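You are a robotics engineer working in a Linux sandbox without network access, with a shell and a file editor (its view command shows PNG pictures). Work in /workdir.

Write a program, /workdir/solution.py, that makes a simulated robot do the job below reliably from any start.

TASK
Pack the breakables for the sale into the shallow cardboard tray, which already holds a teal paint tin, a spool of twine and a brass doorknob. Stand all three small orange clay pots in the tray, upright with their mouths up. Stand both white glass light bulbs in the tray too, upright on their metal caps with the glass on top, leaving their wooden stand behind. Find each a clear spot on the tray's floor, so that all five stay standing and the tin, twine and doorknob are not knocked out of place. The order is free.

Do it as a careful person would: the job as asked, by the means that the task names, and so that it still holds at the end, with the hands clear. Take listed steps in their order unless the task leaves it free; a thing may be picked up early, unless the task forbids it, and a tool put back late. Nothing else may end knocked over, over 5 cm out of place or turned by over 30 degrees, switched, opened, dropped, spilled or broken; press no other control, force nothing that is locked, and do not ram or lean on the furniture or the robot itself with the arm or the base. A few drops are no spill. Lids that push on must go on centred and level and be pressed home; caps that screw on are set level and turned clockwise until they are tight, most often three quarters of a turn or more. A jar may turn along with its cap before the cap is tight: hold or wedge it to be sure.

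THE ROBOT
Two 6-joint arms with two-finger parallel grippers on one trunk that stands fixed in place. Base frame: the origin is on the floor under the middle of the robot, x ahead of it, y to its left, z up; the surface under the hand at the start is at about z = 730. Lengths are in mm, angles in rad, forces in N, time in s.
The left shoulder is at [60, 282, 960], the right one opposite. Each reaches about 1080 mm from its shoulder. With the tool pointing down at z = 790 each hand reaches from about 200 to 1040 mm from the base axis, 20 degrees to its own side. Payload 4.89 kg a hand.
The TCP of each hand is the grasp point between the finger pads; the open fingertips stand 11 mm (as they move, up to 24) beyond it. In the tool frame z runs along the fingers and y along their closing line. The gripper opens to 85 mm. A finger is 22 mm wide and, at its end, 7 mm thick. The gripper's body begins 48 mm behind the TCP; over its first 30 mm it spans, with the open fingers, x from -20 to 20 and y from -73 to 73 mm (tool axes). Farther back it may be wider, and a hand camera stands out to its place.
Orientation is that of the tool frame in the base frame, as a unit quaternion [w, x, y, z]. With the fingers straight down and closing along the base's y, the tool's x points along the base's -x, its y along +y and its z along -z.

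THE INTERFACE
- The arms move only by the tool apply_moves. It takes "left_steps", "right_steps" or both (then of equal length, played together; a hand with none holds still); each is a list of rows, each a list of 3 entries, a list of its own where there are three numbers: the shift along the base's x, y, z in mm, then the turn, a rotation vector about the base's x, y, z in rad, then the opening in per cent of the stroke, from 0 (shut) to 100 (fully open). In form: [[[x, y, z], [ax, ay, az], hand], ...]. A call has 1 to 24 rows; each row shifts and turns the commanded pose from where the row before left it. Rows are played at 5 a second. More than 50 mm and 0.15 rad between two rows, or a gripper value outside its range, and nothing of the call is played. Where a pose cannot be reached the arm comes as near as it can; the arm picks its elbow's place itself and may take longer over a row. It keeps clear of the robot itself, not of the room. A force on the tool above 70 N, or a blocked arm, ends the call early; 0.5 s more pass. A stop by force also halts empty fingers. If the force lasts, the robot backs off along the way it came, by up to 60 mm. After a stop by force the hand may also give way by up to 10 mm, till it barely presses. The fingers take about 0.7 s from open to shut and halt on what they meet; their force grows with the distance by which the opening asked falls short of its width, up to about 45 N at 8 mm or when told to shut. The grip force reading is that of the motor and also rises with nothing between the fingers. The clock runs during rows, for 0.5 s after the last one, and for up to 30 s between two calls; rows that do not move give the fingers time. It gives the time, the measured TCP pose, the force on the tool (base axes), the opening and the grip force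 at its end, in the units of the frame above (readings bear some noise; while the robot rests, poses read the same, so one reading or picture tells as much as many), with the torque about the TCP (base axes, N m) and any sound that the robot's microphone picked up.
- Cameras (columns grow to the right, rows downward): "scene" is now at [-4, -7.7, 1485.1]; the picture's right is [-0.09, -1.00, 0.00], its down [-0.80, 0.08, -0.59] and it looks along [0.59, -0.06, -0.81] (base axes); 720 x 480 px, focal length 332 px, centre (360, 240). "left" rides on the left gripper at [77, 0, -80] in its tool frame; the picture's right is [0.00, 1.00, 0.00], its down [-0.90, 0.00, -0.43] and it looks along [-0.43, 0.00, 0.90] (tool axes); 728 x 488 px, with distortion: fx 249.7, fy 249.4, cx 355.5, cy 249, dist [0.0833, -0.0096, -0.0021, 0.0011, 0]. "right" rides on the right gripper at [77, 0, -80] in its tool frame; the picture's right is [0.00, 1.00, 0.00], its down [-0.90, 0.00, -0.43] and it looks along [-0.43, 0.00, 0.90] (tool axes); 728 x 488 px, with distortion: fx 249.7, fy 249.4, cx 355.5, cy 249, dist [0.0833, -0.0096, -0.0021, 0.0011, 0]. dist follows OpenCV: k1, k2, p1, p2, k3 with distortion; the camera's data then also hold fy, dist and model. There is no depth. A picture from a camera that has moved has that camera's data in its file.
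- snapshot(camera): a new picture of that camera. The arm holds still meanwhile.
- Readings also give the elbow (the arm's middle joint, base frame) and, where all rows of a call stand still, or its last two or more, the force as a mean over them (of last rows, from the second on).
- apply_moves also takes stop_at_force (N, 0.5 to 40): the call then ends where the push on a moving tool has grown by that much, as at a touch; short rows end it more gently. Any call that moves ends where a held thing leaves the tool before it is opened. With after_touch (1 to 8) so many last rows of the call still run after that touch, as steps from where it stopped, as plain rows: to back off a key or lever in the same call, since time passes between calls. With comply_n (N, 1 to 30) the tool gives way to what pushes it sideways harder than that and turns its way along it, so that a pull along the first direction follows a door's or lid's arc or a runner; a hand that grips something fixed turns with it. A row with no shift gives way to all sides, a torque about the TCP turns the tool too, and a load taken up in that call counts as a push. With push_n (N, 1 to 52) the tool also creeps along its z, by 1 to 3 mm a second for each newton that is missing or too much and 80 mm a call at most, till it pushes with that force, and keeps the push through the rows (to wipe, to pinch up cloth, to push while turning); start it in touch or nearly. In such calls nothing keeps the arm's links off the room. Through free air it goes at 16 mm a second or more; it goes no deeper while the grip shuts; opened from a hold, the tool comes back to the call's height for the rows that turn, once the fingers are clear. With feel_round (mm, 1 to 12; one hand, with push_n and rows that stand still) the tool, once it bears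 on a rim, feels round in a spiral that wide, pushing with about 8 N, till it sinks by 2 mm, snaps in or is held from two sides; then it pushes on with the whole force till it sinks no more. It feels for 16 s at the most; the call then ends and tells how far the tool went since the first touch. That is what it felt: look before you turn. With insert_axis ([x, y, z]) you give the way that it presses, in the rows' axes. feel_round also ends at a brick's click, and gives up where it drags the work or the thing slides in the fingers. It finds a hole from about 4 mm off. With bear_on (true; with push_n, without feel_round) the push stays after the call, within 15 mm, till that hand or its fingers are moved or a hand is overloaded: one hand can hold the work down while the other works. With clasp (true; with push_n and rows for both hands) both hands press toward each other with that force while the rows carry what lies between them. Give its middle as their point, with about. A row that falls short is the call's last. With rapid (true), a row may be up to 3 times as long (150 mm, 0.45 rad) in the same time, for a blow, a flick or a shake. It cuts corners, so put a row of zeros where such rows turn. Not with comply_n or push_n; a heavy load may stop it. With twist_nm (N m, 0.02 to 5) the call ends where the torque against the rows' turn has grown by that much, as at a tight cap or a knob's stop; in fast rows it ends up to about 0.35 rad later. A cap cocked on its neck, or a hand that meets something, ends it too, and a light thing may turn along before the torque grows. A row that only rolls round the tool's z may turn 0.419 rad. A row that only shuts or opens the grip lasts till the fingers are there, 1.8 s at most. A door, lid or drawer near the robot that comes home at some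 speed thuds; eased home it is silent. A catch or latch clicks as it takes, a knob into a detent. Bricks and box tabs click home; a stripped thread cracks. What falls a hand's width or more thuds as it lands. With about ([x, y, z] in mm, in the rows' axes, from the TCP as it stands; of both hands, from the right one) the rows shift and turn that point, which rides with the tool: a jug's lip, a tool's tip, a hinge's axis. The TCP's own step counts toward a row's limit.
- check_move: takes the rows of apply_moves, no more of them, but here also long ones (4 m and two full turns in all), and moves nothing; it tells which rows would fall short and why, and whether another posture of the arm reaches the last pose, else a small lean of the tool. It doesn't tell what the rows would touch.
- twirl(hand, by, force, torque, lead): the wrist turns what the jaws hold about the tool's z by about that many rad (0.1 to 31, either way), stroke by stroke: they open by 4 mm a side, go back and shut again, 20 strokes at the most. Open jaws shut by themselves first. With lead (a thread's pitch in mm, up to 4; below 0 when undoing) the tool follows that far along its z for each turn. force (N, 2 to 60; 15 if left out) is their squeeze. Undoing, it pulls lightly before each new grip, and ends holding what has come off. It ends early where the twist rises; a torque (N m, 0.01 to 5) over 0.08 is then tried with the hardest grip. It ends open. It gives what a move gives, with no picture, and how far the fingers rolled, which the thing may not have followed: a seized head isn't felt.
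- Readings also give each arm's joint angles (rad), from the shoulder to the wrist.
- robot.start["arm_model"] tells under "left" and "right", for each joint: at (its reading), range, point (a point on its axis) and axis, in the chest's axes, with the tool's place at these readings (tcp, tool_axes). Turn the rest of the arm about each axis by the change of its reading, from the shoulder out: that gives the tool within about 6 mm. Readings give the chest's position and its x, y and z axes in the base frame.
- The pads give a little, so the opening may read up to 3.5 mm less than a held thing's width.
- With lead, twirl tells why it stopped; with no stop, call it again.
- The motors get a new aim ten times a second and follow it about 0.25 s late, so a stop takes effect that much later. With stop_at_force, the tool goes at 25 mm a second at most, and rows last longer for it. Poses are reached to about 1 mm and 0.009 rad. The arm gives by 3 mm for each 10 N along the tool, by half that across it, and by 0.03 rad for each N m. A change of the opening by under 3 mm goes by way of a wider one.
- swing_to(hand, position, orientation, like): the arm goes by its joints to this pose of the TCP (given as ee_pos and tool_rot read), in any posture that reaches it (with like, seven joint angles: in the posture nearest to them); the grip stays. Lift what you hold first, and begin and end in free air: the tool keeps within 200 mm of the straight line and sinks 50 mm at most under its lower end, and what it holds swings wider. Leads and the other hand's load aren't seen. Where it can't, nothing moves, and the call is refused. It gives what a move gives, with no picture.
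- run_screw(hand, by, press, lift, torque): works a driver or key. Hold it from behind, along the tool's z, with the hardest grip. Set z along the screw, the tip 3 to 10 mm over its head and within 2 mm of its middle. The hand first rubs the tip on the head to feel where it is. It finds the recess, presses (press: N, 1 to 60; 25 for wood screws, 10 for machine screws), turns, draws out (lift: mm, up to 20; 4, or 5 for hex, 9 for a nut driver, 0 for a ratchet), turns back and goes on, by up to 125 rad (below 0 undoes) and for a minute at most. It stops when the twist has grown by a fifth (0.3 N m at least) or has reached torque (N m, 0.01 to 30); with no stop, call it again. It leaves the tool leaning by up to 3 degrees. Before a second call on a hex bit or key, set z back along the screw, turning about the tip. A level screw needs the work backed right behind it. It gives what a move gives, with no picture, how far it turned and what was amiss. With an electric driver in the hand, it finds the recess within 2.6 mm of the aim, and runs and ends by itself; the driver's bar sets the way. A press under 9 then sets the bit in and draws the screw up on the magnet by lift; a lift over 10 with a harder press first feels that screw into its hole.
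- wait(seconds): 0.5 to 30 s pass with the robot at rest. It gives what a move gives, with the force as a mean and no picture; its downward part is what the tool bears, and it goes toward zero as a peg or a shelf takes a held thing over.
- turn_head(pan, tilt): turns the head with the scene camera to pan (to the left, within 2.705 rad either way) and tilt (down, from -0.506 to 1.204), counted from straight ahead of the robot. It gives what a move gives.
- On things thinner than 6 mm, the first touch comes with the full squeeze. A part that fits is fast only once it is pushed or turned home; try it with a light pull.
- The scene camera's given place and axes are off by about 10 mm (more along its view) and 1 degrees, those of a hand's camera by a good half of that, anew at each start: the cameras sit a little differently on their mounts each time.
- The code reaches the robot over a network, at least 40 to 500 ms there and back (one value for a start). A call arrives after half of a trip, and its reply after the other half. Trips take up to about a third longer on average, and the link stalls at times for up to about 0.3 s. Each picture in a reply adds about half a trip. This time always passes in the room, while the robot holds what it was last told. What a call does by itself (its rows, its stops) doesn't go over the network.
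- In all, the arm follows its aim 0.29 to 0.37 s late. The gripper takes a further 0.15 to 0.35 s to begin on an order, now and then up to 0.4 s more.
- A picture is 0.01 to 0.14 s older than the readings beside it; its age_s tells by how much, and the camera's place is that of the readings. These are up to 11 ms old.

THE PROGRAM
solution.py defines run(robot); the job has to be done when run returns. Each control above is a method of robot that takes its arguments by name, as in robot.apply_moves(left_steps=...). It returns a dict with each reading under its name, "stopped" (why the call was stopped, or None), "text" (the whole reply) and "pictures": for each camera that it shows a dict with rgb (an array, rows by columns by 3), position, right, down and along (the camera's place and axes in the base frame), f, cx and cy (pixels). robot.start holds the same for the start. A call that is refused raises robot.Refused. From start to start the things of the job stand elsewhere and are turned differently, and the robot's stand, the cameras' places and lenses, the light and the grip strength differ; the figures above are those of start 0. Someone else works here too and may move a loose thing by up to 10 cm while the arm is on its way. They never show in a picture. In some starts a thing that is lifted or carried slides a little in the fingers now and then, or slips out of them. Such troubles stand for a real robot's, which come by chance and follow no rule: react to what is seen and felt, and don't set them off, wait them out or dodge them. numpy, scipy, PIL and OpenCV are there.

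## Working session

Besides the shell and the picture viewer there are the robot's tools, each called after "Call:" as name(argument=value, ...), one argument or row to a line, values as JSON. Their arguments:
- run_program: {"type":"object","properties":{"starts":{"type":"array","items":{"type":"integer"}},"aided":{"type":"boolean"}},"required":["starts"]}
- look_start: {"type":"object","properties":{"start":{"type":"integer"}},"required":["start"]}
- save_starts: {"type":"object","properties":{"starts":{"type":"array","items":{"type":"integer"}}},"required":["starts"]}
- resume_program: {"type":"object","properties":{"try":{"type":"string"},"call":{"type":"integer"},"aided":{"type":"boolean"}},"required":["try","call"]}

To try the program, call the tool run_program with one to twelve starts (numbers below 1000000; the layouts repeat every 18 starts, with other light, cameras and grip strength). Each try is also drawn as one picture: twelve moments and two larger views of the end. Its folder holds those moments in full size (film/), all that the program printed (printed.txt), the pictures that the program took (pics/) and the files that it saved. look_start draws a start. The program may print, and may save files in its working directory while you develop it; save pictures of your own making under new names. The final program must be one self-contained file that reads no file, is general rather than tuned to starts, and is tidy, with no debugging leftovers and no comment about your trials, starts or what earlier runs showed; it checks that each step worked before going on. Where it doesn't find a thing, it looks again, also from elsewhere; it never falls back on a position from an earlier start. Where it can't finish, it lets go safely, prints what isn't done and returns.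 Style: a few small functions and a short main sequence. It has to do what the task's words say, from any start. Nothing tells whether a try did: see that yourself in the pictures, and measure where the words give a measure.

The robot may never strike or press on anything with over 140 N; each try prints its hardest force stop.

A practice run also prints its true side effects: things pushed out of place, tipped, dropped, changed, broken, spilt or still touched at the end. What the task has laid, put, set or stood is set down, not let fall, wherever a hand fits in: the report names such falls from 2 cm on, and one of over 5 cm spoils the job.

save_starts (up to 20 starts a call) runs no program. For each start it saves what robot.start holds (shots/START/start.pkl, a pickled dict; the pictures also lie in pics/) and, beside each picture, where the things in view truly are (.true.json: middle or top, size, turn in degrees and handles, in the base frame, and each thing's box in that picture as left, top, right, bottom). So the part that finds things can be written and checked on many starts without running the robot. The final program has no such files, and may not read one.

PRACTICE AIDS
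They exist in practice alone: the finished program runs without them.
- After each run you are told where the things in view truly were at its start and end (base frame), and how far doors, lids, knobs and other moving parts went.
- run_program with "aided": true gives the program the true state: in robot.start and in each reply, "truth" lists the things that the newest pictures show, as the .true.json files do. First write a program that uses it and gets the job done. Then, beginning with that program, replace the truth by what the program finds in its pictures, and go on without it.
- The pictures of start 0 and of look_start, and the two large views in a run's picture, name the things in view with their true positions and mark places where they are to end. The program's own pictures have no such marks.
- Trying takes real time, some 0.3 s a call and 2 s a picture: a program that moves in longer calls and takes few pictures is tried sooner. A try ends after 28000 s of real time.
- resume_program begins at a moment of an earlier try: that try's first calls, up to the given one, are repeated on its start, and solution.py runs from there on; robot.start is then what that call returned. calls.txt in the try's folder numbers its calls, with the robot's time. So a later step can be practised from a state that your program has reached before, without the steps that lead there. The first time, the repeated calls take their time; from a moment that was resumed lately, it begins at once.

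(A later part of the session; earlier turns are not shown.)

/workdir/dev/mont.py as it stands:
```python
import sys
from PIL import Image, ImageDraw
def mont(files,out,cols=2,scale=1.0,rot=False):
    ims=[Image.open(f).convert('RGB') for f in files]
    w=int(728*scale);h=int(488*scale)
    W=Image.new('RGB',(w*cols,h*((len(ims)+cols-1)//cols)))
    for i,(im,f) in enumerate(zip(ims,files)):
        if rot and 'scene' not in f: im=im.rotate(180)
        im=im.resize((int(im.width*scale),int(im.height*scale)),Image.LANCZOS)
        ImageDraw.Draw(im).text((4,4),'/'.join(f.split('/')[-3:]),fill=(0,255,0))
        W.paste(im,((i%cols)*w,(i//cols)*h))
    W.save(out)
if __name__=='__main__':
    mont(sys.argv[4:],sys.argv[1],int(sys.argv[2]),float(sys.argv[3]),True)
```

Call:
run_program(
  starts=[6009,6010,6011,6012,6013,6014,6015,6016,6017],
)

```text
start 6009: the program ran to its end; ended at 289 s after 153 calls; force stops 0; side effects: none; picture: runs/041_start6009/film.png
truly, at the start (base frame, mm): clay pot middle [428.0, -357.0, 765.0], turned -6.0 degrees; cob tray top [525.0, -50.0, 734.0], turned -90.0 degrees; clay pot middle [429.0, 245.0, 765.0], turned -133.0 degrees; clay pot middle [452.0, 482.0, 765.0], turned -137.0 degrees; light bulb middle [950.0, 70.0, 788.0], turned -90.0 degrees; light bulb middle [950.0, -10.0, 788.0], turned -90.0 degrees; enamel tin middle [593.0, -175.0, 783.0], turned 180.0 degrees; twine spool middle [450.0, -185.0, 764.0], turned 180.0 degrees; brass doorknob middle [517.0, -190.0, 764.0], turned 180.0 degrees; right screw middle [770.0, 275.0, 806.0], slid to 0.0 (shut 0.0, open 24.0); left screw middle [770.0, 385.0, 806.0], slid to 0.0 (shut 0.0, open 24.0); screw block middle [770.0, 330.0,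 760.0], turned -90.0 degrees; long screwdriver middle [709.0, -61.0, 742.0], turned -85.0 degrees; sale ticket middle [700.0, 120.0, 731.0], turned -92.0 degrees; chair leg middle [675.0, -390.0, 750.0], turned -90.0 degrees; cob tray middle [525.0, -50.0, 757.0], turned -90.0 degrees
truly, at the end (base frame, mm): clay pot middle [516.0, -108.0, 769.0], turned 84.0 degrees; cob tray top [525.0, -50.0, 734.0], turned -90.0 degrees; clay pot middle [489.0, 69.0, 769.0], turned -173.0 degrees; clay pot middle [458.0, -23.0, 769.0], turned 169.0 degrees; light bulb middle [590.0, 58.0, 784.0], turned -80.0 degrees; light bulb middle [583.0, -31.0, 784.0], turned -84.0 degrees; enamel tin middle [593.0, -175.0, 783.0], turned 180.0 degrees; twine spool middle [450.0, -185.0, 764.0], turned 180.0 degrees; brass doorknob middle [517.0, -190.0, 764.0], turned 180.0 degrees; chair leg middle [675.0, -390.0, 750.0], turned -90.0 degrees; sold stamp middle [690.0, 620.0, 769.0], turned -100.0 degrees; left screw middle [770.0, 385.0, 806.0], slid to 0.0 (shut 0.0, open 24.0); cash box lock middle [724.0, 710.0, 820.0], turned to 0.0 degrees (shut 0.0, open 90.0); earth strap middle [720.0, -600.0, 737.0], turned -95.0 degrees; chair rail middle [760.0, -391.0, 742.0], turned 176.0 degrees; right screw middle [770.0, 275.0, 806.0], slid to 0.0 (shut 0.0, open 24.0)
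truly, parts that move: right screw slides from 0 (shut) to 24 (open) mm: 0 at the start, 0 to 0 on the way, 0 at the end; left screw slides from 0 (shut) to 24 (open) mm: 0 at the start, 0 to 0 on the way, 0 at the end; spring scale pan slides from 0 (shut) to 24 (open) mm: 0.1 at the start, 0.1 to 0.1 on the way, 0.1 at the end; cash box lock turns from 0 (shut) to 90 (open) degrees: 0 at the start, 0 to 0 on the way, 0 at the end; cell tester probe slides from 0 (shut) to 22 (open) mm: -0 at the start, -0 to -0 on the way, -0 at the end; bulb tester test key slides from 0 (shut) to 4 (open) mm: -0 at the start, -0 to -0 on the way, -0 at the end
Done: 3 of 3 pots seen standing in the tray.
Done: 2 of 2 bulbs seen standing in the tray.

start 6010: the program ran to its end; ended at 410 s after 245 calls; force stops 0; side effects: none; picture: runs/041_start6010/film.png
truly, at the start (base frame, mm): clay pot middle [456.0, -432.0, 765.0], turned -106.0 degrees; cob tray top [575.0, -50.0, 734.0], turned -90.0 degrees; clay pot middle [461.0, 240.0, 765.0], turned 144.0 degrees; clay pot middle [597.0, 496.0, 765.0], turned -81.0 degrees; light bulb middle [1000.0, 70.0, 788.0], turned -90.0 degrees; light bulb middle [1000.0, -10.0, 788.0], turned -90.0 degrees; enamel tin middle [643.0, -175.0, 783.0], turned 180.0 degrees; twine spool middle [500.0, -185.0, 764.0], turned 180.0 degrees; brass doorknob middle [567.0, -190.0, 764.0], turned 180.0 degrees; cob tray middle [575.0, -50.0, 757.0], turned -90.0 degrees; right screw middle [820.0, 275.0, 806.0], slid to 0.0 (shut 0.0, open 24.0); left screw middle [820.0, 385.0, 806.0], slid to 0.0 (shut 0.0, open 24.0); sale ticket middle [750.0, 120.0, 731.0], turned -92.0 degrees; long screwdriver middle [759.0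, -61.0, 742.0], turned -85.0 degrees; screw block middle [820.0, 330.0, 760.0], turned -90.0 degrees; chair leg middle [725.0, -390.0, 750.0], turned -90.0 degrees
truly, at the end (base frame, mm): clay pot middle [564.0, -109.0, 769.0], turned -6.0 degrees; cob tray top [575.0, -50.0, 734.0], turned -90.0 degrees; clay pot middle [541.0, 70.0, 769.0], turned 104.0 degrees; clay pot middle [513.0, -26.0, 769.0], turned -142.0 degrees; light bulb middle [639.0, 51.0, 784.0], turned -80.0 degrees; light bulb middle [639.0, -39.0, 784.0], turned -90.0 degrees; enamel tin middle [643.0, -175.0, 783.0], turned 180.0 degrees; twine spool middle [500.0, -185.0, 764.0], turned 180.0 degrees; brass doorknob middle [567.0, -190.0, 764.0], turned 180.0 degrees; chair leg middle [725.0, -390.0, 750.0], turned -90.0 degrees; sold stamp middle [740.0, 620.0, 769.0], turned -100.0 degrees; earth strap middle [770.0, -600.0, 737.0], turned -95.0 degrees; chair rail middle [810.0, -391.0, 742.0], turned 176.0 degrees
truly, parts that move: right screw slides from 0 (shut) to 24 (open) mm: 0 at the start, 0 to 0 on the way, 0 at the end; left screw slides from 0 (shut) to 24 (open) mm: 0 at the start, 0 to 0 on the way, 0 at the end; driver trigger slides from 0 (shut) to 4 (open) mm: -0 at the start, -0 to -0 on the way, -0 at the end; cash box lock turns from 0 (shut) to 90 (open) degrees: 0 at the start, 0 to 0 on the way, 0 at the end; glue gun trigger slides from 0 (shut) to 12 (open) mm: -0 at the start, -0 to -0 on the way, -0 at the end; glue gun switch turns from 0 (shut) to 50 (open) degrees: -0 at the start, -0 to -0 on the way, -0 at the end; cash box handle turns from 0 (shut) to 90 (open) degrees: -0 at the start, -0 to -0 on the way, -0 at the end; cash box lid turns from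 0 (shut) to 108 (open) degrees: -0 at the start, -0 to -0 on the way, -0 at the end
Done: 3 of 3 pots seen standing in the tray.
Done: 2 of 2 bulbs seen standing in the tray.

start 6011: the program ran to its end; ended at 336 s after 173 calls; force stops 0; side effects: none; picture: runs/041_start6011/film.png
truly, at the start (base frame, mm): clay pot middle [535.0, -263.0, 765.0], turned -85.0 degrees; cob tray top [525.0, 0.0, 734.0], turned -90.0 degrees; clay pot middle [399.0, 355.0, 765.0], turned 180.0 degrees; clay pot middle [688.0, 553.0, 765.0], turned 16.0 degrees; light bulb middle [950.0, 120.0, 788.0], turned -90.0 degrees; light bulb middle [950.0, 40.0, 788.0], turned -90.0 degrees; enamel tin middle [593.0, -125.0, 783.0], turned 180.0 degrees; twine spool middle [450.0, -135.0, 764.0], turned 180.0 degrees; brass doorknob middle [517.0, -140.0, 764.0], turned 180.0 degrees; left screw middle [770.0, 435.0, 806.0], slid to 0.0 (shut 0.0, open 24.0); right screw middle [770.0, 325.0, 806.0], slid to 0.0 (shut 0.0, open 24.0); cob tray middle [525.0, 0.0, 757.0], turned -90.0 degrees; screw block middle [770.0, 380.0, 760.0], turned -90.0 degrees; chair leg middle [675.0, -340.0, 750.0], turned -90.0 degrees; long screwdriver middle [709.0, -11.0, 742.0], turned -85.0 degrees; sold stamp middle [690.0, 670.0, 769.0], turned -100.0 degrees
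truly, at the end (base frame, mm): clay pot middle [518.0, -60.0, 769.0], turned -75.0 degrees; cob tray top [525.0, 0.0, 734.0], turned -90.0 degrees; clay pot middle [487.0, 121.0, 769.0], turned 134.0 degrees; clay pot middle [465.0, 23.0, 769.0], turned -54.0 degrees; light bulb middle [588.0, 109.0, 784.0], turned -80.0 degrees; light bulb middle [586.0, 15.0, 784.0], turned -130.0 degrees; enamel tin middle [593.0, -125.0, 783.0], turned 180.0 degrees; twine spool middle [450.0, -135.0, 764.0], turned 180.0 degrees; brass doorknob middle [517.0, -140.0, 764.0], turned 180.0 degrees; chair leg middle [675.0, -340.0, 750.0], turned -90.0 degrees; left screw middle [770.0, 435.0, 806.0], slid to 0.0 (shut 0.0, open 24.0); earth strap middle [720.0, -550.0, 737.0], turned -95.0 degrees; sold stamp middle [690.0, 670.0, 769.0], turned -100.0 degrees; right screw middle [770.0, 325.0, 806.0], slid to 0.0 (shut 0.0, open 24.0); screw block middle [770.0, 380.0, 760.0], turned -90.0 degrees; chair rail middle [760.0, -341.0, 742.0], turned 176.0 degrees
truly, parts that move: left screw slides from 0 (shut) to 24 (open) mm: 0 at the start, 0 to 0 on the way, 0 at the end; right screw slides from 0 (shut) to 24 (open) mm: 0 at the start, 0 to 0 on the way, 0 at the end; cash box lock turns from 0 (shut) to 90 (open) degrees: 0 at the start, 0 to 0 on the way, 0 at the end; cell tester probe slides from 0 (shut) to 22 (open) mm: -0 at the start, -0 to -0 on the way, -0 at the end; bulb tester test key slides from 0 (shut) to 4 (open) mm: -0 at the start, -0 to -0 on the way, -0 at the end; spring scale pan slides from 0 (shut) to 24 (open) mm: 0.1 at the start, 0.1 to 0.1 on the way, 0.1 at the end
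Done: 3 of 3 pots seen standing in the tray.
Done: 2 of 2 bulbs seen standing in the tray.

start 6012: the program ran to its end; ended at 304 s after 151 calls; force stops 0; side effects: none; picture: runs/041_start6012/film.png
truly, at the start (base frame, mm): clay pot middle [402.0, -361.0, 765.0], turned -80.0 degrees; cob tray top [475.0, -50.0, 734.0], turned -90.0 degrees; clay pot middle [359.0, 392.0, 765.0], turned -117.0 degrees; clay pot middle [538.0, 389.0, 765.0], turned 6.0 degrees; light bulb middle [900.0, 70.0, 788.0], turned -90.0 degrees; light bulb middle [900.0, -10.0, 788.0], turned -90.0 degrees; enamel tin middle [543.0, -175.0, 783.0], turned 180.0 degrees; twine spool middle [400.0, -185.0, 764.0], turned 180.0 degrees; brass doorknob middle [467.0, -190.0, 764.0], turned 180.0 degrees; left screw middle [720.0, 385.0, 806.0], slid to 0.0 (shut 0.0, open 24.0); right screw middle [720.0, 275.0, 806.0], slid to 0.0 (shut 0.0, open 24.0); screw block middle [720.0, 330.0, 760.0], turned -90.0 degrees; chair leg middle [625.0, -390.0, 750.0], turned -90.0 degrees; dead battery box middle [760.0, 540.0, 767.0], turned -90.0 degrees; chair rail middle [710.0, -391.0, 742.0], turned 176.0 degrees; long screwdriver middle [659.0, -61.0, 742.0], turned -85.0 degrees
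truly, at the end (base frame, mm): clay pot middle [465.0, -112.0, 769.0], turned 10.0 degrees; cob tray top [475.0, -50.0, 734.0], turned -90.0 degrees; clay pot middle [414.0, -24.0, 769.0], turned -157.0 degrees; clay pot middle [442.0, 70.0, 769.0], turned -54.0 degrees; light bulb middle [540.0, 50.0, 784.0], turned -80.0 degrees; light bulb middle [535.0, -39.0, 784.0], turned -60.0 degrees; enamel tin middle [543.0, -175.0, 783.0], turned 180.0 degrees; twine spool middle [400.0, -185.0, 764.0], turned 180.0 degrees; brass doorknob middle [467.0, -190.0, 764.0], turned 180.0 degrees; chair leg middle [625.0, -390.0, 750.0], turned -90.0 degrees; left screw middle [720.0, 385.0, 806.0], slid to 0.0 (shut 0.0, open 24.0); sold stamp middle [640.0, 620.0, 769.0], turned -100.0 degrees; earth strap middle [670.0, -600.0, 737.0], turned -95.0 degrees; cash box lock middle [674.0, 710.0, 820.0], turned to 0.0 degrees (shut 0.0, open 90.0); chair rail middle [710.0, -391.0, 742.0], turned 176.0 degrees; right screw middle [720.0, 275.0, 806.0], slid to 0.0 (shut 0.0, open 24.0)
truly, parts that move: left screw slides from 0 (shut) to 24 (open) mm: 0 at the start, 0 to 0 on the way, 0 at the end; right screw slides from 0 (shut) to 24 (open) mm: 0 at the start, 0 to 0 on the way, 0 at the end; cash box lock turns from 0 (shut) to 90 (open) degrees: 0 at the start, 0 to 0 on the way, 0 at the end; spring scale pan slides from 0 (shut) to 24 (open) mm: 0.1 at the start, 0.1 to 0.1 on the way, 0.1 at the end; cell tester probe slides from 0 (shut) to 22 (open) mm: -0 at the start, -0 to -0 on the way, -0 at the end; bulb tester test key slides from 0 (shut) to 4 (open) mm: -0 at the start, -0 to -0 on the way, -0 at the end
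Done: 3 of 3 pots seen standing in the tray.
Done: 2 of 2 bulbs seen standing in the tray.

start 6013: the program ran to its end; ended at 325 s after 173 calls; force stops 0; side effects: none; picture: runs/041_start6013/film.png
truly, at the start (base frame, mm): clay pot middle [477.0, -471.0, 765.0], turned 106.0 degrees; cob tray top [475.0, -100.0, 734.0], turned -90.0 degrees; clay pot middle [353.0, 204.0, 765.0], turned -102.0 degrees; clay pot middle [563.0, 187.0, 765.0], turned 176.0 degrees; light bulb middle [900.0, 20.0, 788.0], turned -90.0 degrees; light bulb middle [900.0, -60.0, 788.0], turned -90.0 degrees; enamel tin middle [543.0, -225.0, 783.0], turned 180.0 degrees; twine spool middle [400.0, -235.0, 764.0], turned 180.0 degrees; brass doorknob middle [467.0, -240.0, 764.0], turned 180.0 degrees; right screw middle [720.0, 225.0, 806.0], slid to 0.0 (shut 0.0, open 24.0); left screw middle [720.0, 335.0, 806.0], slid to 0.0 (shut 0.0, open 24.0); screw block middle [720.0, 280.0, 760.0], turned -90.0 degrees; sale ticket middle [650.0, 70.0, 731.0], turned -92.0 degrees; chair leg middle [625.0, -440.0, 750.0], turned -90.0 degrees; cob tray middle [475.0, -100.0, 757.0], turned -90.0 degrees; long screwdriver middle [659.0, -111.0, 742.0], turned -85.0 degrees
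truly, at the end (base frame, mm): clay pot middle [468.0, -160.0, 769.0], turned -155.0 degrees; cob tray top [475.0, -100.0, 734.0], turned -90.0 degrees; clay pot middle [439.0, 23.0, 769.0], turned -131.0 degrees; clay pot middle [419.0, -76.0, 769.0], turned 130.0 degrees; light bulb middle [538.0, 9.0, 784.0], turned -90.0 degrees; light bulb middle [535.0, -81.0, 784.0], turned -81.0 degrees; enamel tin middle [543.0, -225.0, 783.0], turned 180.0 degrees; twine spool middle [400.0, -235.0, 764.0], turned 180.0 degrees; brass doorknob middle [467.0, -240.0, 764.0], turned 180.0 degrees; chair leg middle [625.0, -440.0, 750.0], turned -90.0 degrees; cash box key middle [674.0, 660.0, 838.0], turned 180.0 degrees; sold stamp middle [640.0, 570.0, 769.0], turned -100.0 degrees; cash box lock middle [674.0, 660.0, 820.0], turned to 0.0 degrees (shut 0.0, open 90.0); left screw middle [720.0, 335.0, 806.0], slid to 0.0 (shut 0.0, open 24.0); chair rail middle [710.0, -441.0, 742.0], turned 176.0 degrees; earth strap middle [670.0, -650.0, 737.0], turned -95.0 degrees
truly, parts that move: right screw slides from 0 (shut) to 24 (open) mm: 0 at the start, 0 to 0 on the way, 0 at the end; left screw slides from 0 (shut) to 24 (open) mm: 0 at the start, 0 to 0 on the way, 0 at the end; cash box lock turns from 0 (shut) to 90 (open) degrees: 0 at the start, 0 to 0 on the way, 0 at the end; spring scale pan slides from 0 (shut) to 24 (open) mm: 0.1 at the start, 0.1 to 0.1 on the way, 0.1 at the end; cell tester probe slides from 0 (shut) to 22 (open) mm: -0 at the start, -0 to -0 on the way, -0 at the end; bulb tester test key slides from 0 (shut) to 4 (open) mm: -0 at the start, -0 to -0 on the way, -0 at the end
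Done: 3 of 3 pots seen standing in the tray.
Done: 2 of 2 bulbs seen standing in the tray.

start 6014: the program ran to its end; ended at 319 s after 153 calls; force stops 0; side effects: none; picture: runs/041_start6014/film.png
truly, at the start (base frame, mm): clay pot middle [533.0, -557.0, 765.0], turned -71.0 degrees; cob tray top [475.0, -100.0, 734.0], turned -90.0 degrees; clay pot middle [453.0, 244.0, 765.0], turned -27.0 degrees; clay pot middle [424.0, 424.0, 765.0], turned 145.0 degrees; light bulb middle [900.0, 20.0, 788.0], turned -90.0 degrees; light bulb middle [900.0, -60.0, 788.0], turned -90.0 degrees; enamel tin middle [543.0, -225.0, 783.0], turned 180.0 degrees; twine spool middle [400.0, -235.0, 764.0], turned 180.0 degrees; brass doorknob middle [467.0, -240.0, 764.0], turned 180.0 degrees; right screw middle [720.0, 225.0, 806.0], slid to 0.0 (shut 0.0, open 24.0); left screw middle [720.0, 335.0, 806.0], slid to 0.0 (shut 0.0, open 24.0); screw block middle [720.0, 280.0, 760.0], turned -90.0 degrees; sale ticket middle [650.0, 70.0, 731.0], turned -92.0 degrees; cob tray middle [475.0, -100.0, 757.0], turned -90.0 degrees; long screwdriver middle [659.0, -111.0, 742.0], turned -85.0 degrees; chair leg middle [625.0, -440.0, 750.0], turned -90.0 degrees
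truly, at the end (base frame, mm): clay pot middle [465.0, -162.0, 769.0], turned -88.0 degrees; cob tray top [475.0, -100.0, 734.0], turned -90.0 degrees; clay pot middle [438.0, 22.0, 769.0], turned -71.0 degrees; clay pot middle [422.0, -76.0, 769.0], turned 96.0 degrees; light bulb middle [537.0, 7.0, 784.0], turned -90.0 degrees; light bulb middle [536.0, -83.0, 784.0], turned -80.0 degrees; enamel tin middle [543.0, -225.0, 783.0], turned 180.0 degrees; twine spool middle [400.0, -235.0, 764.0], turned 180.0 degrees; brass doorknob middle [467.0, -240.0, 764.0], turned 180.0 degrees; chair leg middle [625.0, -440.0, 750.0], turned -90.0 degrees; cash box key middle [674.0, 660.0, 838.0], turned 180.0 degrees; sold stamp middle [640.0, 570.0, 769.0], turned -100.0 degrees; cash box lock middle [674.0, 660.0, 820.0], turned to 0.0 degrees (shut 0.0, open 90.0); left screw middle [720.0, 335.0, 806.0], slid to 0.0 (shut 0.0, open 24.0); chair rail middle [710.0, -441.0, 742.0], turned 176.0 degrees; earth strap middle [670.0, -650.0, 737.0], turned -95.0 degrees
truly, parts that move: right screw slides from 0 (shut) to 24 (open) mm: 0 at the start, 0 to 0 on the way, 0 at the end; left screw slides from 0 (shut) to 24 (open) mm: 0 at the start, 0 to 0 on the way, 0 at the end; cash box lock turns from 0 (shut) to 90 (open) degrees: 0 at the start, 0 to 0 on the way, 0 at the end; spring scale pan slides from 0 (shut) to 24 (open) mm: 0.1 at the start, 0.1 to 0.1 on the way, 0.1 at the end; cell tester probe slides from 0 (shut) to 22 (open) mm: -0 at the start, -0 to -0 on the way, -0 at the end; bulb tester test key slides from 0 (shut) to 4 (open) mm: -0 at the start, -0 to -0 on the way, -0 at the end
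Done: 3 of 3 pots seen standing in the tray.
Done: 2 of 2 bulbs seen standing in the tray.

start 6015: the program ran to its end; ended at 332 s after 180 calls; force stops 0; side effects: none; picture: runs/041_start6015/film.png
truly, at the start (base frame, mm): clay pot middle [387.0, -499.0, 765.0], turned 53.0 degrees; cob tray top [475.0, -50.0, 734.0], turned -90.0 degrees; clay pot middle [364.0, 257.0, 765.0], turned -9.0 degrees; clay pot middle [394.0, 494.0, 765.0], turned -122.0 degrees; light bulb middle [900.0, 70.0, 788.0], turned -90.0 degrees; light bulb middle [900.0, -10.0, 788.0], turned -90.0 degrees; enamel tin middle [543.0, -175.0, 783.0], turned 180.0 degrees; twine spool middle [400.0, -185.0, 764.0], turned 180.0 degrees; brass doorknob middle [467.0, -190.0, 764.0], turned 180.0 degrees; left screw middle [720.0, 385.0, 806.0], slid to 0.0 (shut 0.0, open 24.0); right screw middle [720.0, 275.0, 806.0], slid to 0.0 (shut 0.0, open 24.0); screw block middle [720.0, 330.0, 760.0], turned -90.0 degrees; chair leg middle [625.0, -390.0, 750.0], turned -90.0 degrees; chair rail middle [710.0, -391.0, 742.0], turned 176.0 degrees; dead battery box middle [760.0, 540.0, 767.0], turned -90.0 degrees; long screwdriver middle [659.0, -61.0, 742.0], turned -85.0 degrees
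truly, at the end (base frame, mm): clay pot middle [465.0, -104.0, 769.0], turned 162.0 degrees; cob tray top [475.0, -50.0, 734.0], turned -90.0 degrees; clay pot middle [443.0, 73.0, 769.0], turned -49.0 degrees; clay pot middle [417.0, -21.0, 769.0], turned -120.0 degrees; light bulb middle [539.0, 54.0, 784.0], turned -79.0 degrees; light bulb middle [541.0, -39.0, 784.0], turned -76.0 degrees; enamel tin middle [543.0, -175.0, 783.0], turned 180.0 degrees; twine spool middle [400.0, -185.0, 764.0], turned 180.0 degrees; brass doorknob middle [467.0, -190.0, 764.0], turned 180.0 degrees; chair leg middle [625.0, -390.0, 750.0], turned -90.0 degrees; left screw middle [720.0, 385.0, 806.0], slid to 0.0 (shut 0.0, open 24.0); sold stamp middle [640.0, 620.0, 769.0], turned -100.0 degrees; cash box key middle [674.0, 710.0, 838.0], turned 180.0 degrees; earth strap middle [670.0, -600.0, 737.0], turned -95.0 degrees; cash box lock middle [674.0, 710.0, 820.0], turned to 0.0 degrees (shut 0.0, open 90.0); chair rail middle [710.0, -391.0, 742.0], turned 176.0 degrees
truly, parts that move: left screw slides from 0 (shut) to 24 (open) mm: 0 at the start, 0 to 0 on the way, 0 at the end; right screw slides from 0 (shut) to 24 (open) mm: 0 at the start, 0 to 0 on the way, 0 at the end; cash box lock turns from 0 (shut) to 90 (open) degrees: 0 at the start, 0 to 0 on the way, 0 at the end; spring scale pan slides from 0 (shut) to 24 (open) mm: 0.1 at the start, 0.1 to 0.1 on the way, 0.1 at the end; cash box handle turns from 0 (shut) to 90 (open) degrees: -0 at the start, -0 to -0 on the way, -0 at the end; cell tester probe slides from 0 (shut) to 22 (open) mm: -0 at the start, -0 to -0 on the way, -0 at the end; bulb tester test key slides from 0 (shut) to 4 (open) mm: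 -0 at the start, -0 to -0 on the way, -0 at the end
Done: 3 of 3 pots seen standing in the tray.
Done: 2 of 2 bulbs seen standing in the tray.

start 6016: the program ran to its end; ended at 288 s after 173 calls; force stops 0; side effects: none; picture: runs/041_start6016/film.png
truly, at the start (base frame, mm): clay pot middle [424.0, -469.0, 765.0], turned 167.0 degrees; cob tray top [475.0, -100.0, 734.0], turned -90.0 degrees; clay pot middle [566.0, 243.0, 765.0], turned 92.0 degrees; clay pot middle [505.0, 379.0, 765.0], turned -108.0 degrees; light bulb middle [900.0, 20.0, 788.0], turned -90.0 degrees; light bulb middle [900.0, -60.0, 788.0], turned -90.0 degrees; enamel tin middle [543.0, -225.0, 783.0], turned 180.0 degrees; twine spool middle [400.0, -235.0, 764.0], turned -180.0 degrees; brass doorknob middle [467.0, -240.0, 764.0], turned -180.0 degrees; right screw middle [720.0, 225.0, 806.0], slid to 0.0 (shut 0.0, open 24.0); left screw middle [720.0, 335.0, 806.0], slid to 0.0 (shut 0.0, open 24.0); screw block middle [720.0, 280.0, 760.0], turned -90.0 degrees; chair leg middle [625.0, -440.0, 750.0], turned -90.0 degrees; chair rail middle [710.0, -441.0, 742.0], turned 176.0 degrees; sale ticket middle [650.0, 70.0, 731.0], turned -92.0 degrees; torch battery middle [894.0, 250.0, 760.0], turned -84.0 degrees
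truly, at the end (base frame, mm): clay pot middle [462.0, -157.0, 769.0], turned -93.0 degrees; cob tray top [475.0, -100.0, 734.0], turned -90.0 degrees; clay pot middle [442.0, 23.0, 769.0], turned 53.0 degrees; clay pot middle [415.0, -71.0, 769.0], turned -148.0 degrees; light bulb middle [537.0, 2.0, 784.0], turned -89.0 degrees; light bulb middle [538.0, -89.0, 784.0], turned -91.0 degrees; enamel tin middle [543.0, -225.0, 783.0], turned -180.0 degrees; twine spool middle [400.0, -235.0, 764.0], turned 180.0 degrees; brass doorknob middle [467.0, -240.0, 764.0], turned -180.0 degrees; chair leg middle [625.0, -440.0, 750.0], turned -90.0 degrees; cash box key middle [674.0, 660.0, 838.0], turned 180.0 degrees; sold stamp middle [640.0, 570.0, 769.0], turned -100.0 degrees; cash box lock middle [674.0, 660.0, 820.0], turned to 0.0 degrees (shut 0.0, open 90.0); left screw middle [720.0, 335.0, 806.0], slid to 0.0 (shut 0.0, open 24.0); chair rail middle [710.0, -441.0, 742.0], turned 176.0 degrees; earth strap middle [670.0, -650.0, 737.0], turned -95.0 degrees
truly, parts that move: right screw slides from 0 (shut) to 24 (open) mm: 0 at the start, 0 to 0 on the way, 0 at the end; left screw slides from 0 (shut) to 24 (open) mm: 0 at the start, 0 to 0 on the way, 0 at the end; cash box lock turns from 0 (shut) to 90 (open) degrees: 0 at the start, 0 to 0 on the way, 0 at the end; spring scale pan slides from 0 (shut) to 24 (open) mm: 0.1 at the start, 0.1 to 0.1 on the way, 0.1 at the end; cell tester probe slides from 0 (shut) to 22 (open) mm: -0 at the start, -0 to -0 on the way, -0 at the end; bulb tester test key slides from 0 (shut) to 4 (open) mm: -0 at the start, -0 to -0 on the way, -0 at the end
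Done: 3 of 3 pots seen standing in the tray.
Done: 2 of 2 bulbs seen standing in the tray.

start 6017: the program ran to its end; ended at 268 s after 151 calls; force stops 0; side effects: none; picture: runs/041_start6017/film.png
truly, at the start (base frame, mm): clay pot middle [420.0, -313.0, 765.0], turned -28.0 degrees; cob tray top [475.0, -50.0, 734.0], turned -90.0 degrees; clay pot middle [352.0, 375.0, 765.0], turned -3.0 degrees; clay pot middle [506.0, 500.0, 765.0], turned -44.0 degrees; light bulb middle [900.0, 70.0, 788.0], turned -90.0 degrees; light bulb middle [900.0, -10.0, 788.0], turned -90.0 degrees; enamel tin middle [543.0, -175.0, 783.0], turned 180.0 degrees; twine spool middle [400.0, -185.0, 764.0], turned 180.0 degrees; brass doorknob middle [467.0, -190.0, 764.0], turned 180.0 degrees; left screw middle [720.0, 385.0, 806.0], slid to 0.0 (shut 0.0, open 24.0); right screw middle [720.0, 275.0, 806.0], slid to 0.0 (shut 0.0, open 24.0); screw block middle [720.0, 330.0, 760.0], turned -90.0 degrees; dead battery box middle [760.0, 540.0, 767.0], turned -90.0 degrees; driver trigger middle [890.0, 528.0, 796.0], slid to -0.0 (shut 0.0, open 4.0); long screwdriver middle [659.0, -61.0, 742.0], turned -85.0 degrees; sold stamp middle [640.0, 620.0, 769.0], turned -100.0 degrees
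truly, at the end (base frame, mm): clay pot middle [462.0, -111.0, 769.0], turned 52.0 degrees; cob tray top [475.0, -50.0, 734.0], turned -90.0 degrees; clay pot middle [442.0, 71.0, 769.0], turned -63.0 degrees; clay pot middle [416.0, -24.0, 769.0], turned -94.0 degrees; light bulb middle [541.0, 49.0, 784.0], turned -80.0 degrees; light bulb middle [537.0, -40.0, 784.0], turned -60.0 degrees; enamel tin middle [543.0, -175.0, 783.0], turned 180.0 degrees; twine spool middle [400.0, -185.0, 764.0], turned 180.0 degrees; brass doorknob middle [467.0, -190.0, 764.0], turned 180.0 degrees; chair leg middle [625.0, -390.0, 750.0], turned -90.0 degrees; left screw middle [720.0, 385.0, 806.0], slid to 0.0 (shut 0.0, open 24.0); sold stamp middle [640.0, 620.0, 769.0], turned -100.0 degrees; cash box key middle [674.0, 710.0, 838.0], turned 180.0 degrees; earth strap middle [670.0, -600.0, 737.0], turned -95.0 degrees; cash box lock middle [674.0, 710.0, 820.0], turned to 0.0 degrees (shut 0.0, open 90.0); chair rail middle [710.0, -391.0, 742.0], turned 176.0 degrees
truly, parts that move: left screw slides from 0 (shut) to 24 (open) mm: 0 at the start, 0 to 0 on the way, 0 at the end; right screw slides from 0 (shut) to 24 (open) mm: 0 at the start, 0 to 0 on the way, 0 at the end; driver trigger slides from 0 (shut) to 4 (open) mm: -0 at the start, -0 to -0 on the way, -0 at the end; cash box lock turns from 0 (shut) to 90 (open) degrees: 0 at the start, 0 to 0 on the way, 0 at the end; spring scale pan slides from 0 (shut) to 24 (open) mm: 0.1 at the start, 0.1 to 0.1 on the way, 0.1 at the end; cell tester probe slides from 0 (shut) to 22 (open) mm: -0 at the start, -0 to -0 on the way, -0 at the end; bulb tester test key slides from 0 (shut) to 4 (open) mm: -0 at the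 start, -0 to -0 on the way, -0 at the end
Done: 3 of 3 pots seen standing in the tray.
Done: 2 of 2 bulbs seen standing in the tray.
```

```bash
cd /workdir; ls -d runs/*start60*; python dev/audit.py 040 041; cmp solution.py dev/sol_v4.py && cmp solution.py runs/041_start6017/solution.py && echo clean
```

```text
runs/024_start606
runs/040_start6000
runs/040_start6001
runs/040_start6002
runs/040_start6003
runs/040_start6004
runs/040_start6005
runs/040_start6006
runs/040_start6007
runs/040_start6008
runs/041_start6009
runs/041_start6010
runs/041_start6011
runs/041_start6012
runs/041_start6013
runs/041_start6014
runs/041_start6015
runs/041_start6016
runs/041_start6017
runs/040_start6000 151 moves after each grasp look: [13, 12, 12, 13, 12] checks 15
runs/040_start6001 151 moves after each grasp look: [13, 12, 12, 13, 12] checks 15
runs/040_start6002 152 moves after each grasp look: [13, 12, 13, 13, 13] checks 15
runs/040_start6003 176 moves after each grasp look: [5, 13, 13, 13, 13, 13] checks 18
runs/040_start6004 151 moves after each grasp look: [13, 12, 13, 12, 12] checks 15
runs/040_start6005 154 moves after each grasp look: [14, 12, 13, 13, 13] checks 15
runs/040_start6006 154 moves after each grasp look: [14, 13, 12, 13, 13] checks 15
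runs/040_start6007 172 moves after each grasp look: [5, 13, 12, 12, 12, 12] checks 18
runs/040_start6008 153 moves after each grasp look: [13, 12, 13, 13, 13] checks 15
runs/041_start6009 153 moves after each grasp look: [14, 12, 13, 13, 12] checks 15
runs/041_start6010 245 moves after each grasp look: [13, 12, 13, 12, 12] checks 15
runs/041_start6011 173 moves after each grasp look: [13, 5, 12, 12, 13, 12] checks 18
runs/041_start6012 151 moves after each grasp look: [13, 12, 12, 13, 12] checks 15
runs/041_start6013 173 moves after each grasp look: [13, 5, 13, 12, 12, 12] checks 18
runs/041_start6014 153 moves after each grasp look: [13, 13, 12, 13, 13] checks 15
runs/041_start6015 180 moves after each grasp look: [13, 12, 10, 12, 13] checks 18
runs/041_start6016 173 moves after each grasp look: [13, 5, 12, 12, 12, 13] checks 18
runs/041_start6017 151 moves after each grasp look: [13, 12, 12, 13, 12] checks 15
clean
```

View /workdir/v.png

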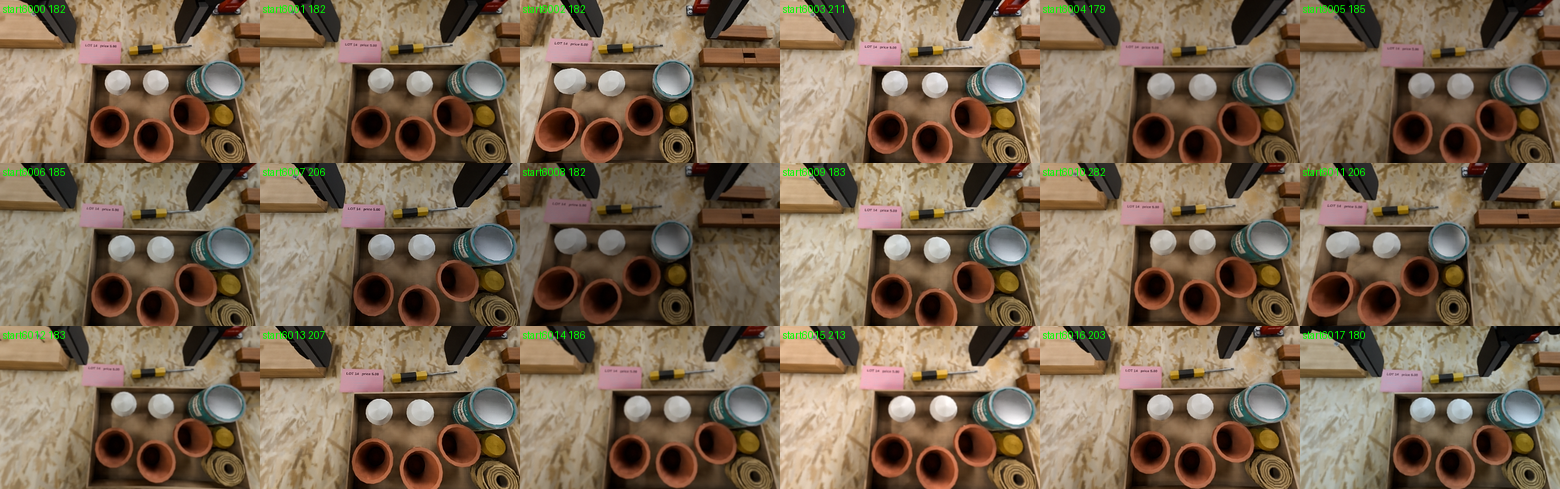

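View /workdir/v2.png

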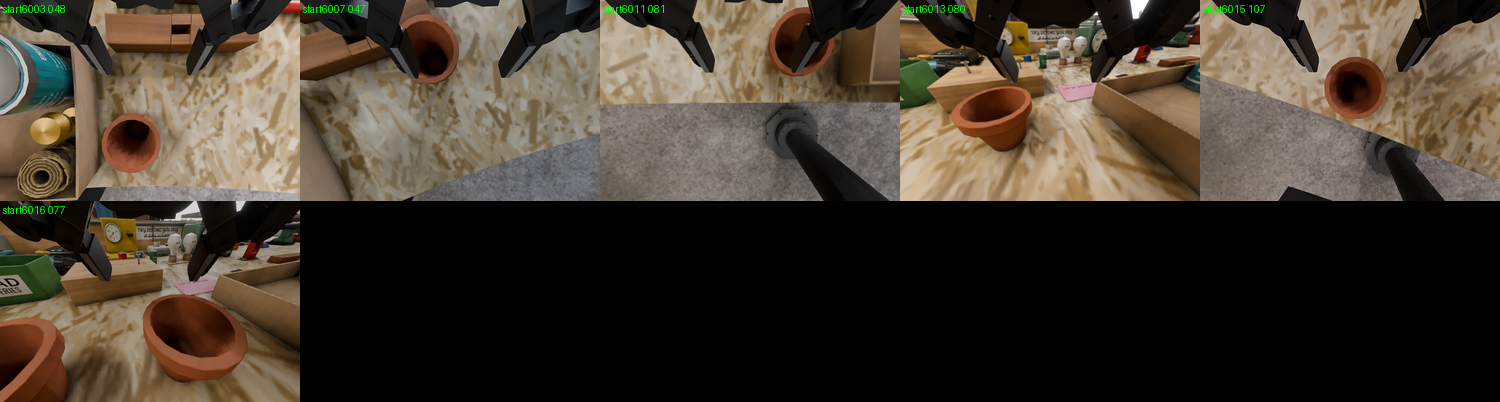

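```bash
cd /workdir; for s in 6010 6015; do echo $s; awk '{printf "%s", substr($4,1,1)}' runs/041_start$s/calls.txt; echo; ls runs/041_start$s/pics/*.png | xargs -n1 basename | tr '\n' ' '; echo; done; python dev/mont.py /tmp/c.png 6 0.44 $(ls runs/041_start6015/pics/*.png | tail -n +11); python dev/mont.py /tmp/d.png 8 0.33 $(ls runs/041_start6010/pics/*.png | tail -n +4)
```

```text
6010
aasaasaasaasaasaassaasaasaasaasaasaasaasaasaaasaasaasaasaasaasaaasaasaasaasaasaasaaasaasaasaasaasaasaaasaasaasaasaasaascccaaasaaaaaaaaaaaaasaasaasaasacccaaasaaaaaaaaaaaasaascccaaasaaaaaaaaaaaaasaascccaaasaaaaaaaaaaaasaasacccaaasaaaaaaaaaaaasaasa
000_left.png 000_right.png 000_scene.png 003_left.png 007_left.png 011_left.png 014_right.png 018_right.png 022_right.png 023_scene.png 027_right.png 030_right.png 034_right.png 037_right.png 041_right.png 044_right.png 048_right.png 051_right.png 056_left.png 060_left.png 064_left.png 067_left.png 071_left.png 074_left.png 079_right.png 083_right.png 087_right.png 090_right.png 094_right.png 097_right.png 102_left.png 106_left.png 109_left.png 113_left.png 116_left.png 120_left.png 125_right.png 128_right.png 132_right.png 135_right.png 139_right.png 142_right.png 150_right.png 167_right.png 170_right.png 173_right.png 177_right.png 186_left.png 201_left.png 204_left.png 212_left.png 228_left.png 231_left.png 238_left.png 253_left.png 256_left.png 265_right.png 279_right.png 282_right.png 
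6015
aasaasaasaasaasaassaasaasaasaascccaaasaaaaaaaaaaaaasaasacccaaasaaaaaaaaaaaasaascccaaasaaaaaaaaaasaasaasaascccaaaasaaaaaaaaaaaaasaascccaaasaaaaaaaaaaaasaasacccaaasaaaaaaaaaaaaasaasa
000_left.png 000_right.png 000_scene.png 003_left.png 007_left.png 011_left.png 014_right.png 018_right.png 022_right.png 023_scene.png 027_right.png 030_right.png 034_right.png 037_right.png 046_right.png 065_right.png 068_right.png 078_left.png 095_left.png 098_left.png 107_left.png 120_left.png 123_left.png 127_left.png 130_left.png 139_left.png 156_left.png 159_left.png 167_left.png 182_left.png 185_left.png 194_right.png 210_right.png 213_right.png 
```

View /tmp/c.png

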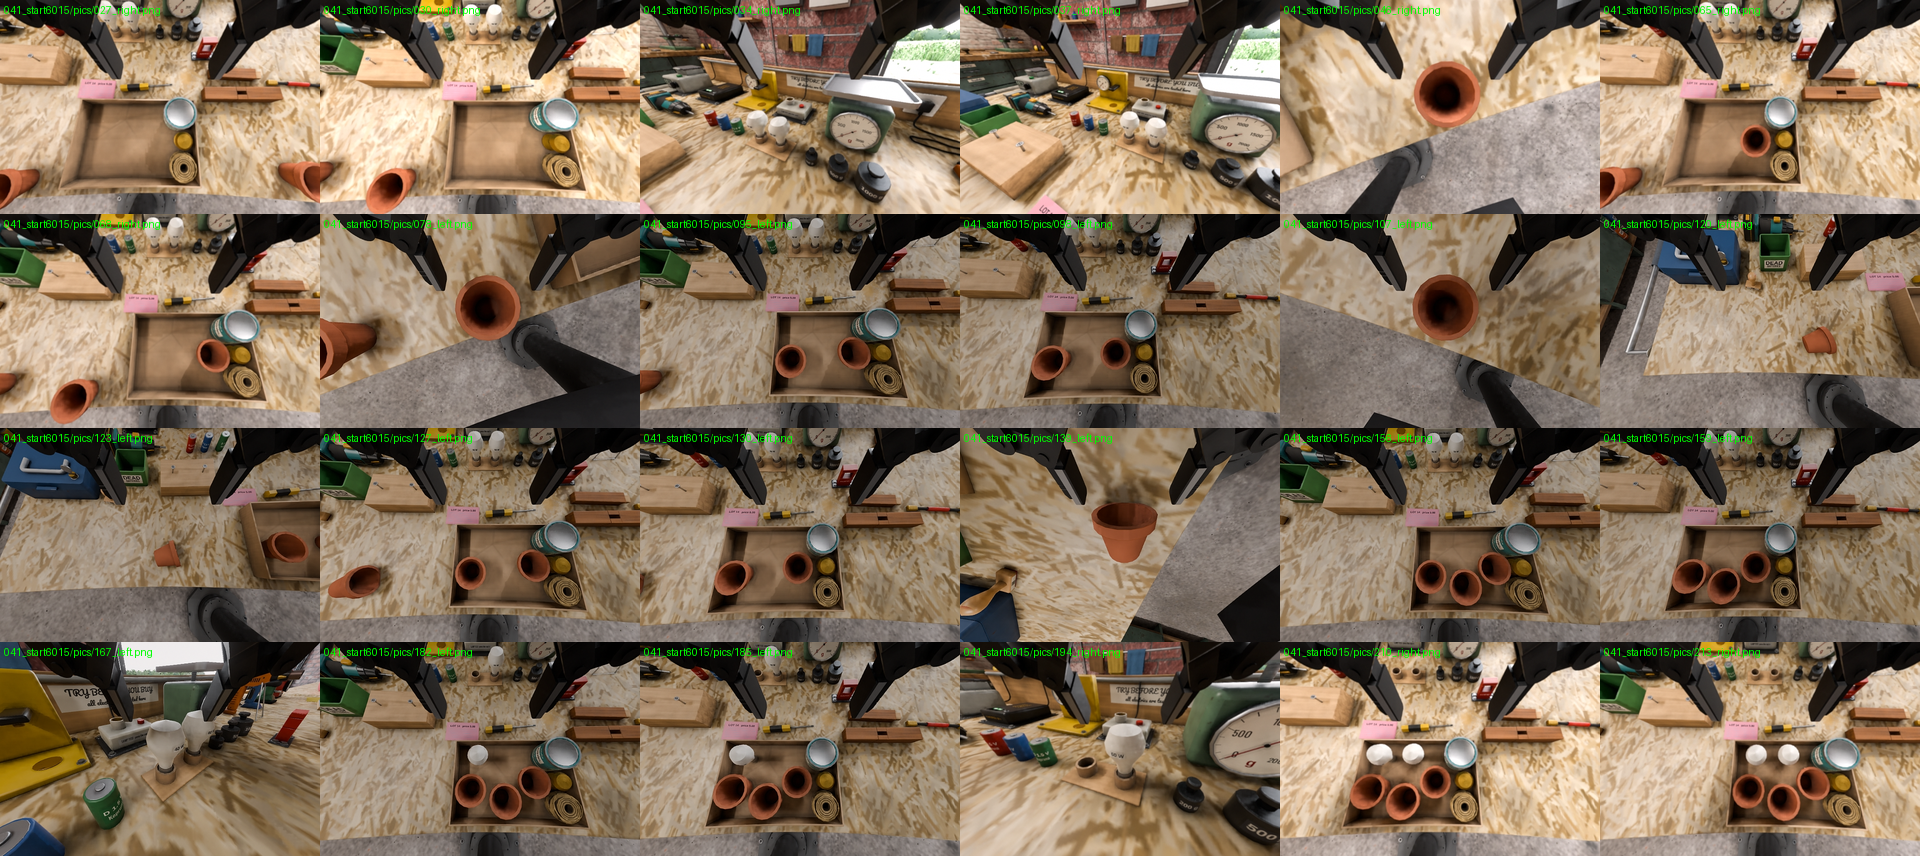

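View /tmp/d.png

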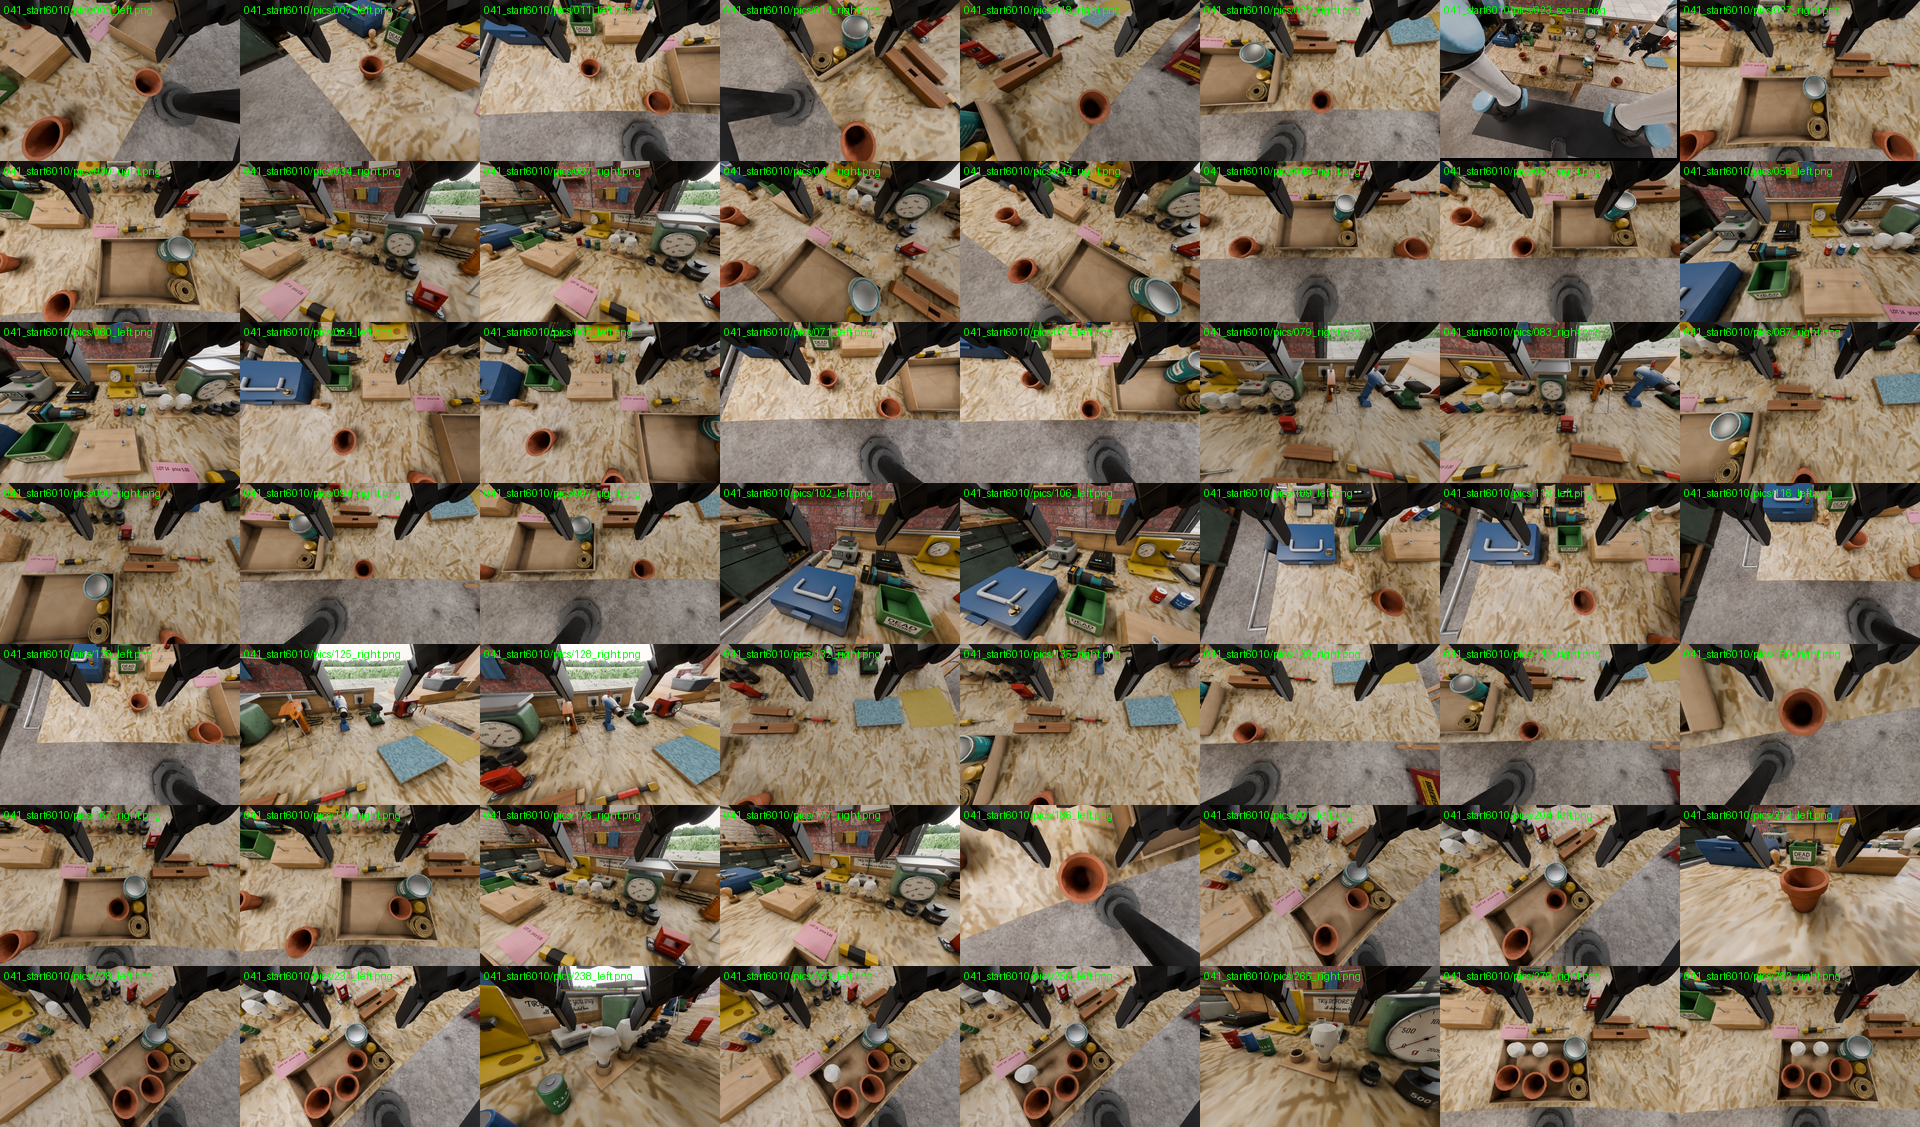

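```bash
cd /workdir; ls dev; cat runs/041_start6010/pics/034_right.json | head -50; ls runs | wc -l; python dev/mont.py /tmp/e.png 2 1.3 runs/041_start6010/pics/{034,037,173,177}_right.png
```

```text
arrive.py
audit.py
c1.py
data.py
e1.py
e2.py
e3.py
e4.py
holds.py
l.sh
lg.sh
lib0.py
mk.sh
mont.py
mounts.pkl
o_band.py
o_mis.py
o_s.py
p1.py
p2.py
p3.py
rv.py
sol.py
sol_v1.py
sol_v2.py
sol_v3.py
sol_v4.py
spy.py
t1.py
t10.py
t10b.py
t2.py
t3.py
t4.py
t5.py
t6.py
t7.py
t8.py
t9.py
t_fp.py
t_held.py
t_lie.py
t_lvl.py
t_margin.py
t_show.py
tv.py
vis.py
{"position": [705.6, -179.5, 1033.5], "right": [-0.413, 0.9107, 0.0025], "down": [0.4502, 0.2018, 0.8699], "along": [0.7917, 0.3604, -0.4933], "f": 249.7, "cx": 355.5, "cy": 249.0, "fy": 249.4, "dist": [0.0833, -0.0096, -0.0021, 0.0011, 0], "model": "radial", "age_s": 0.034}150
```

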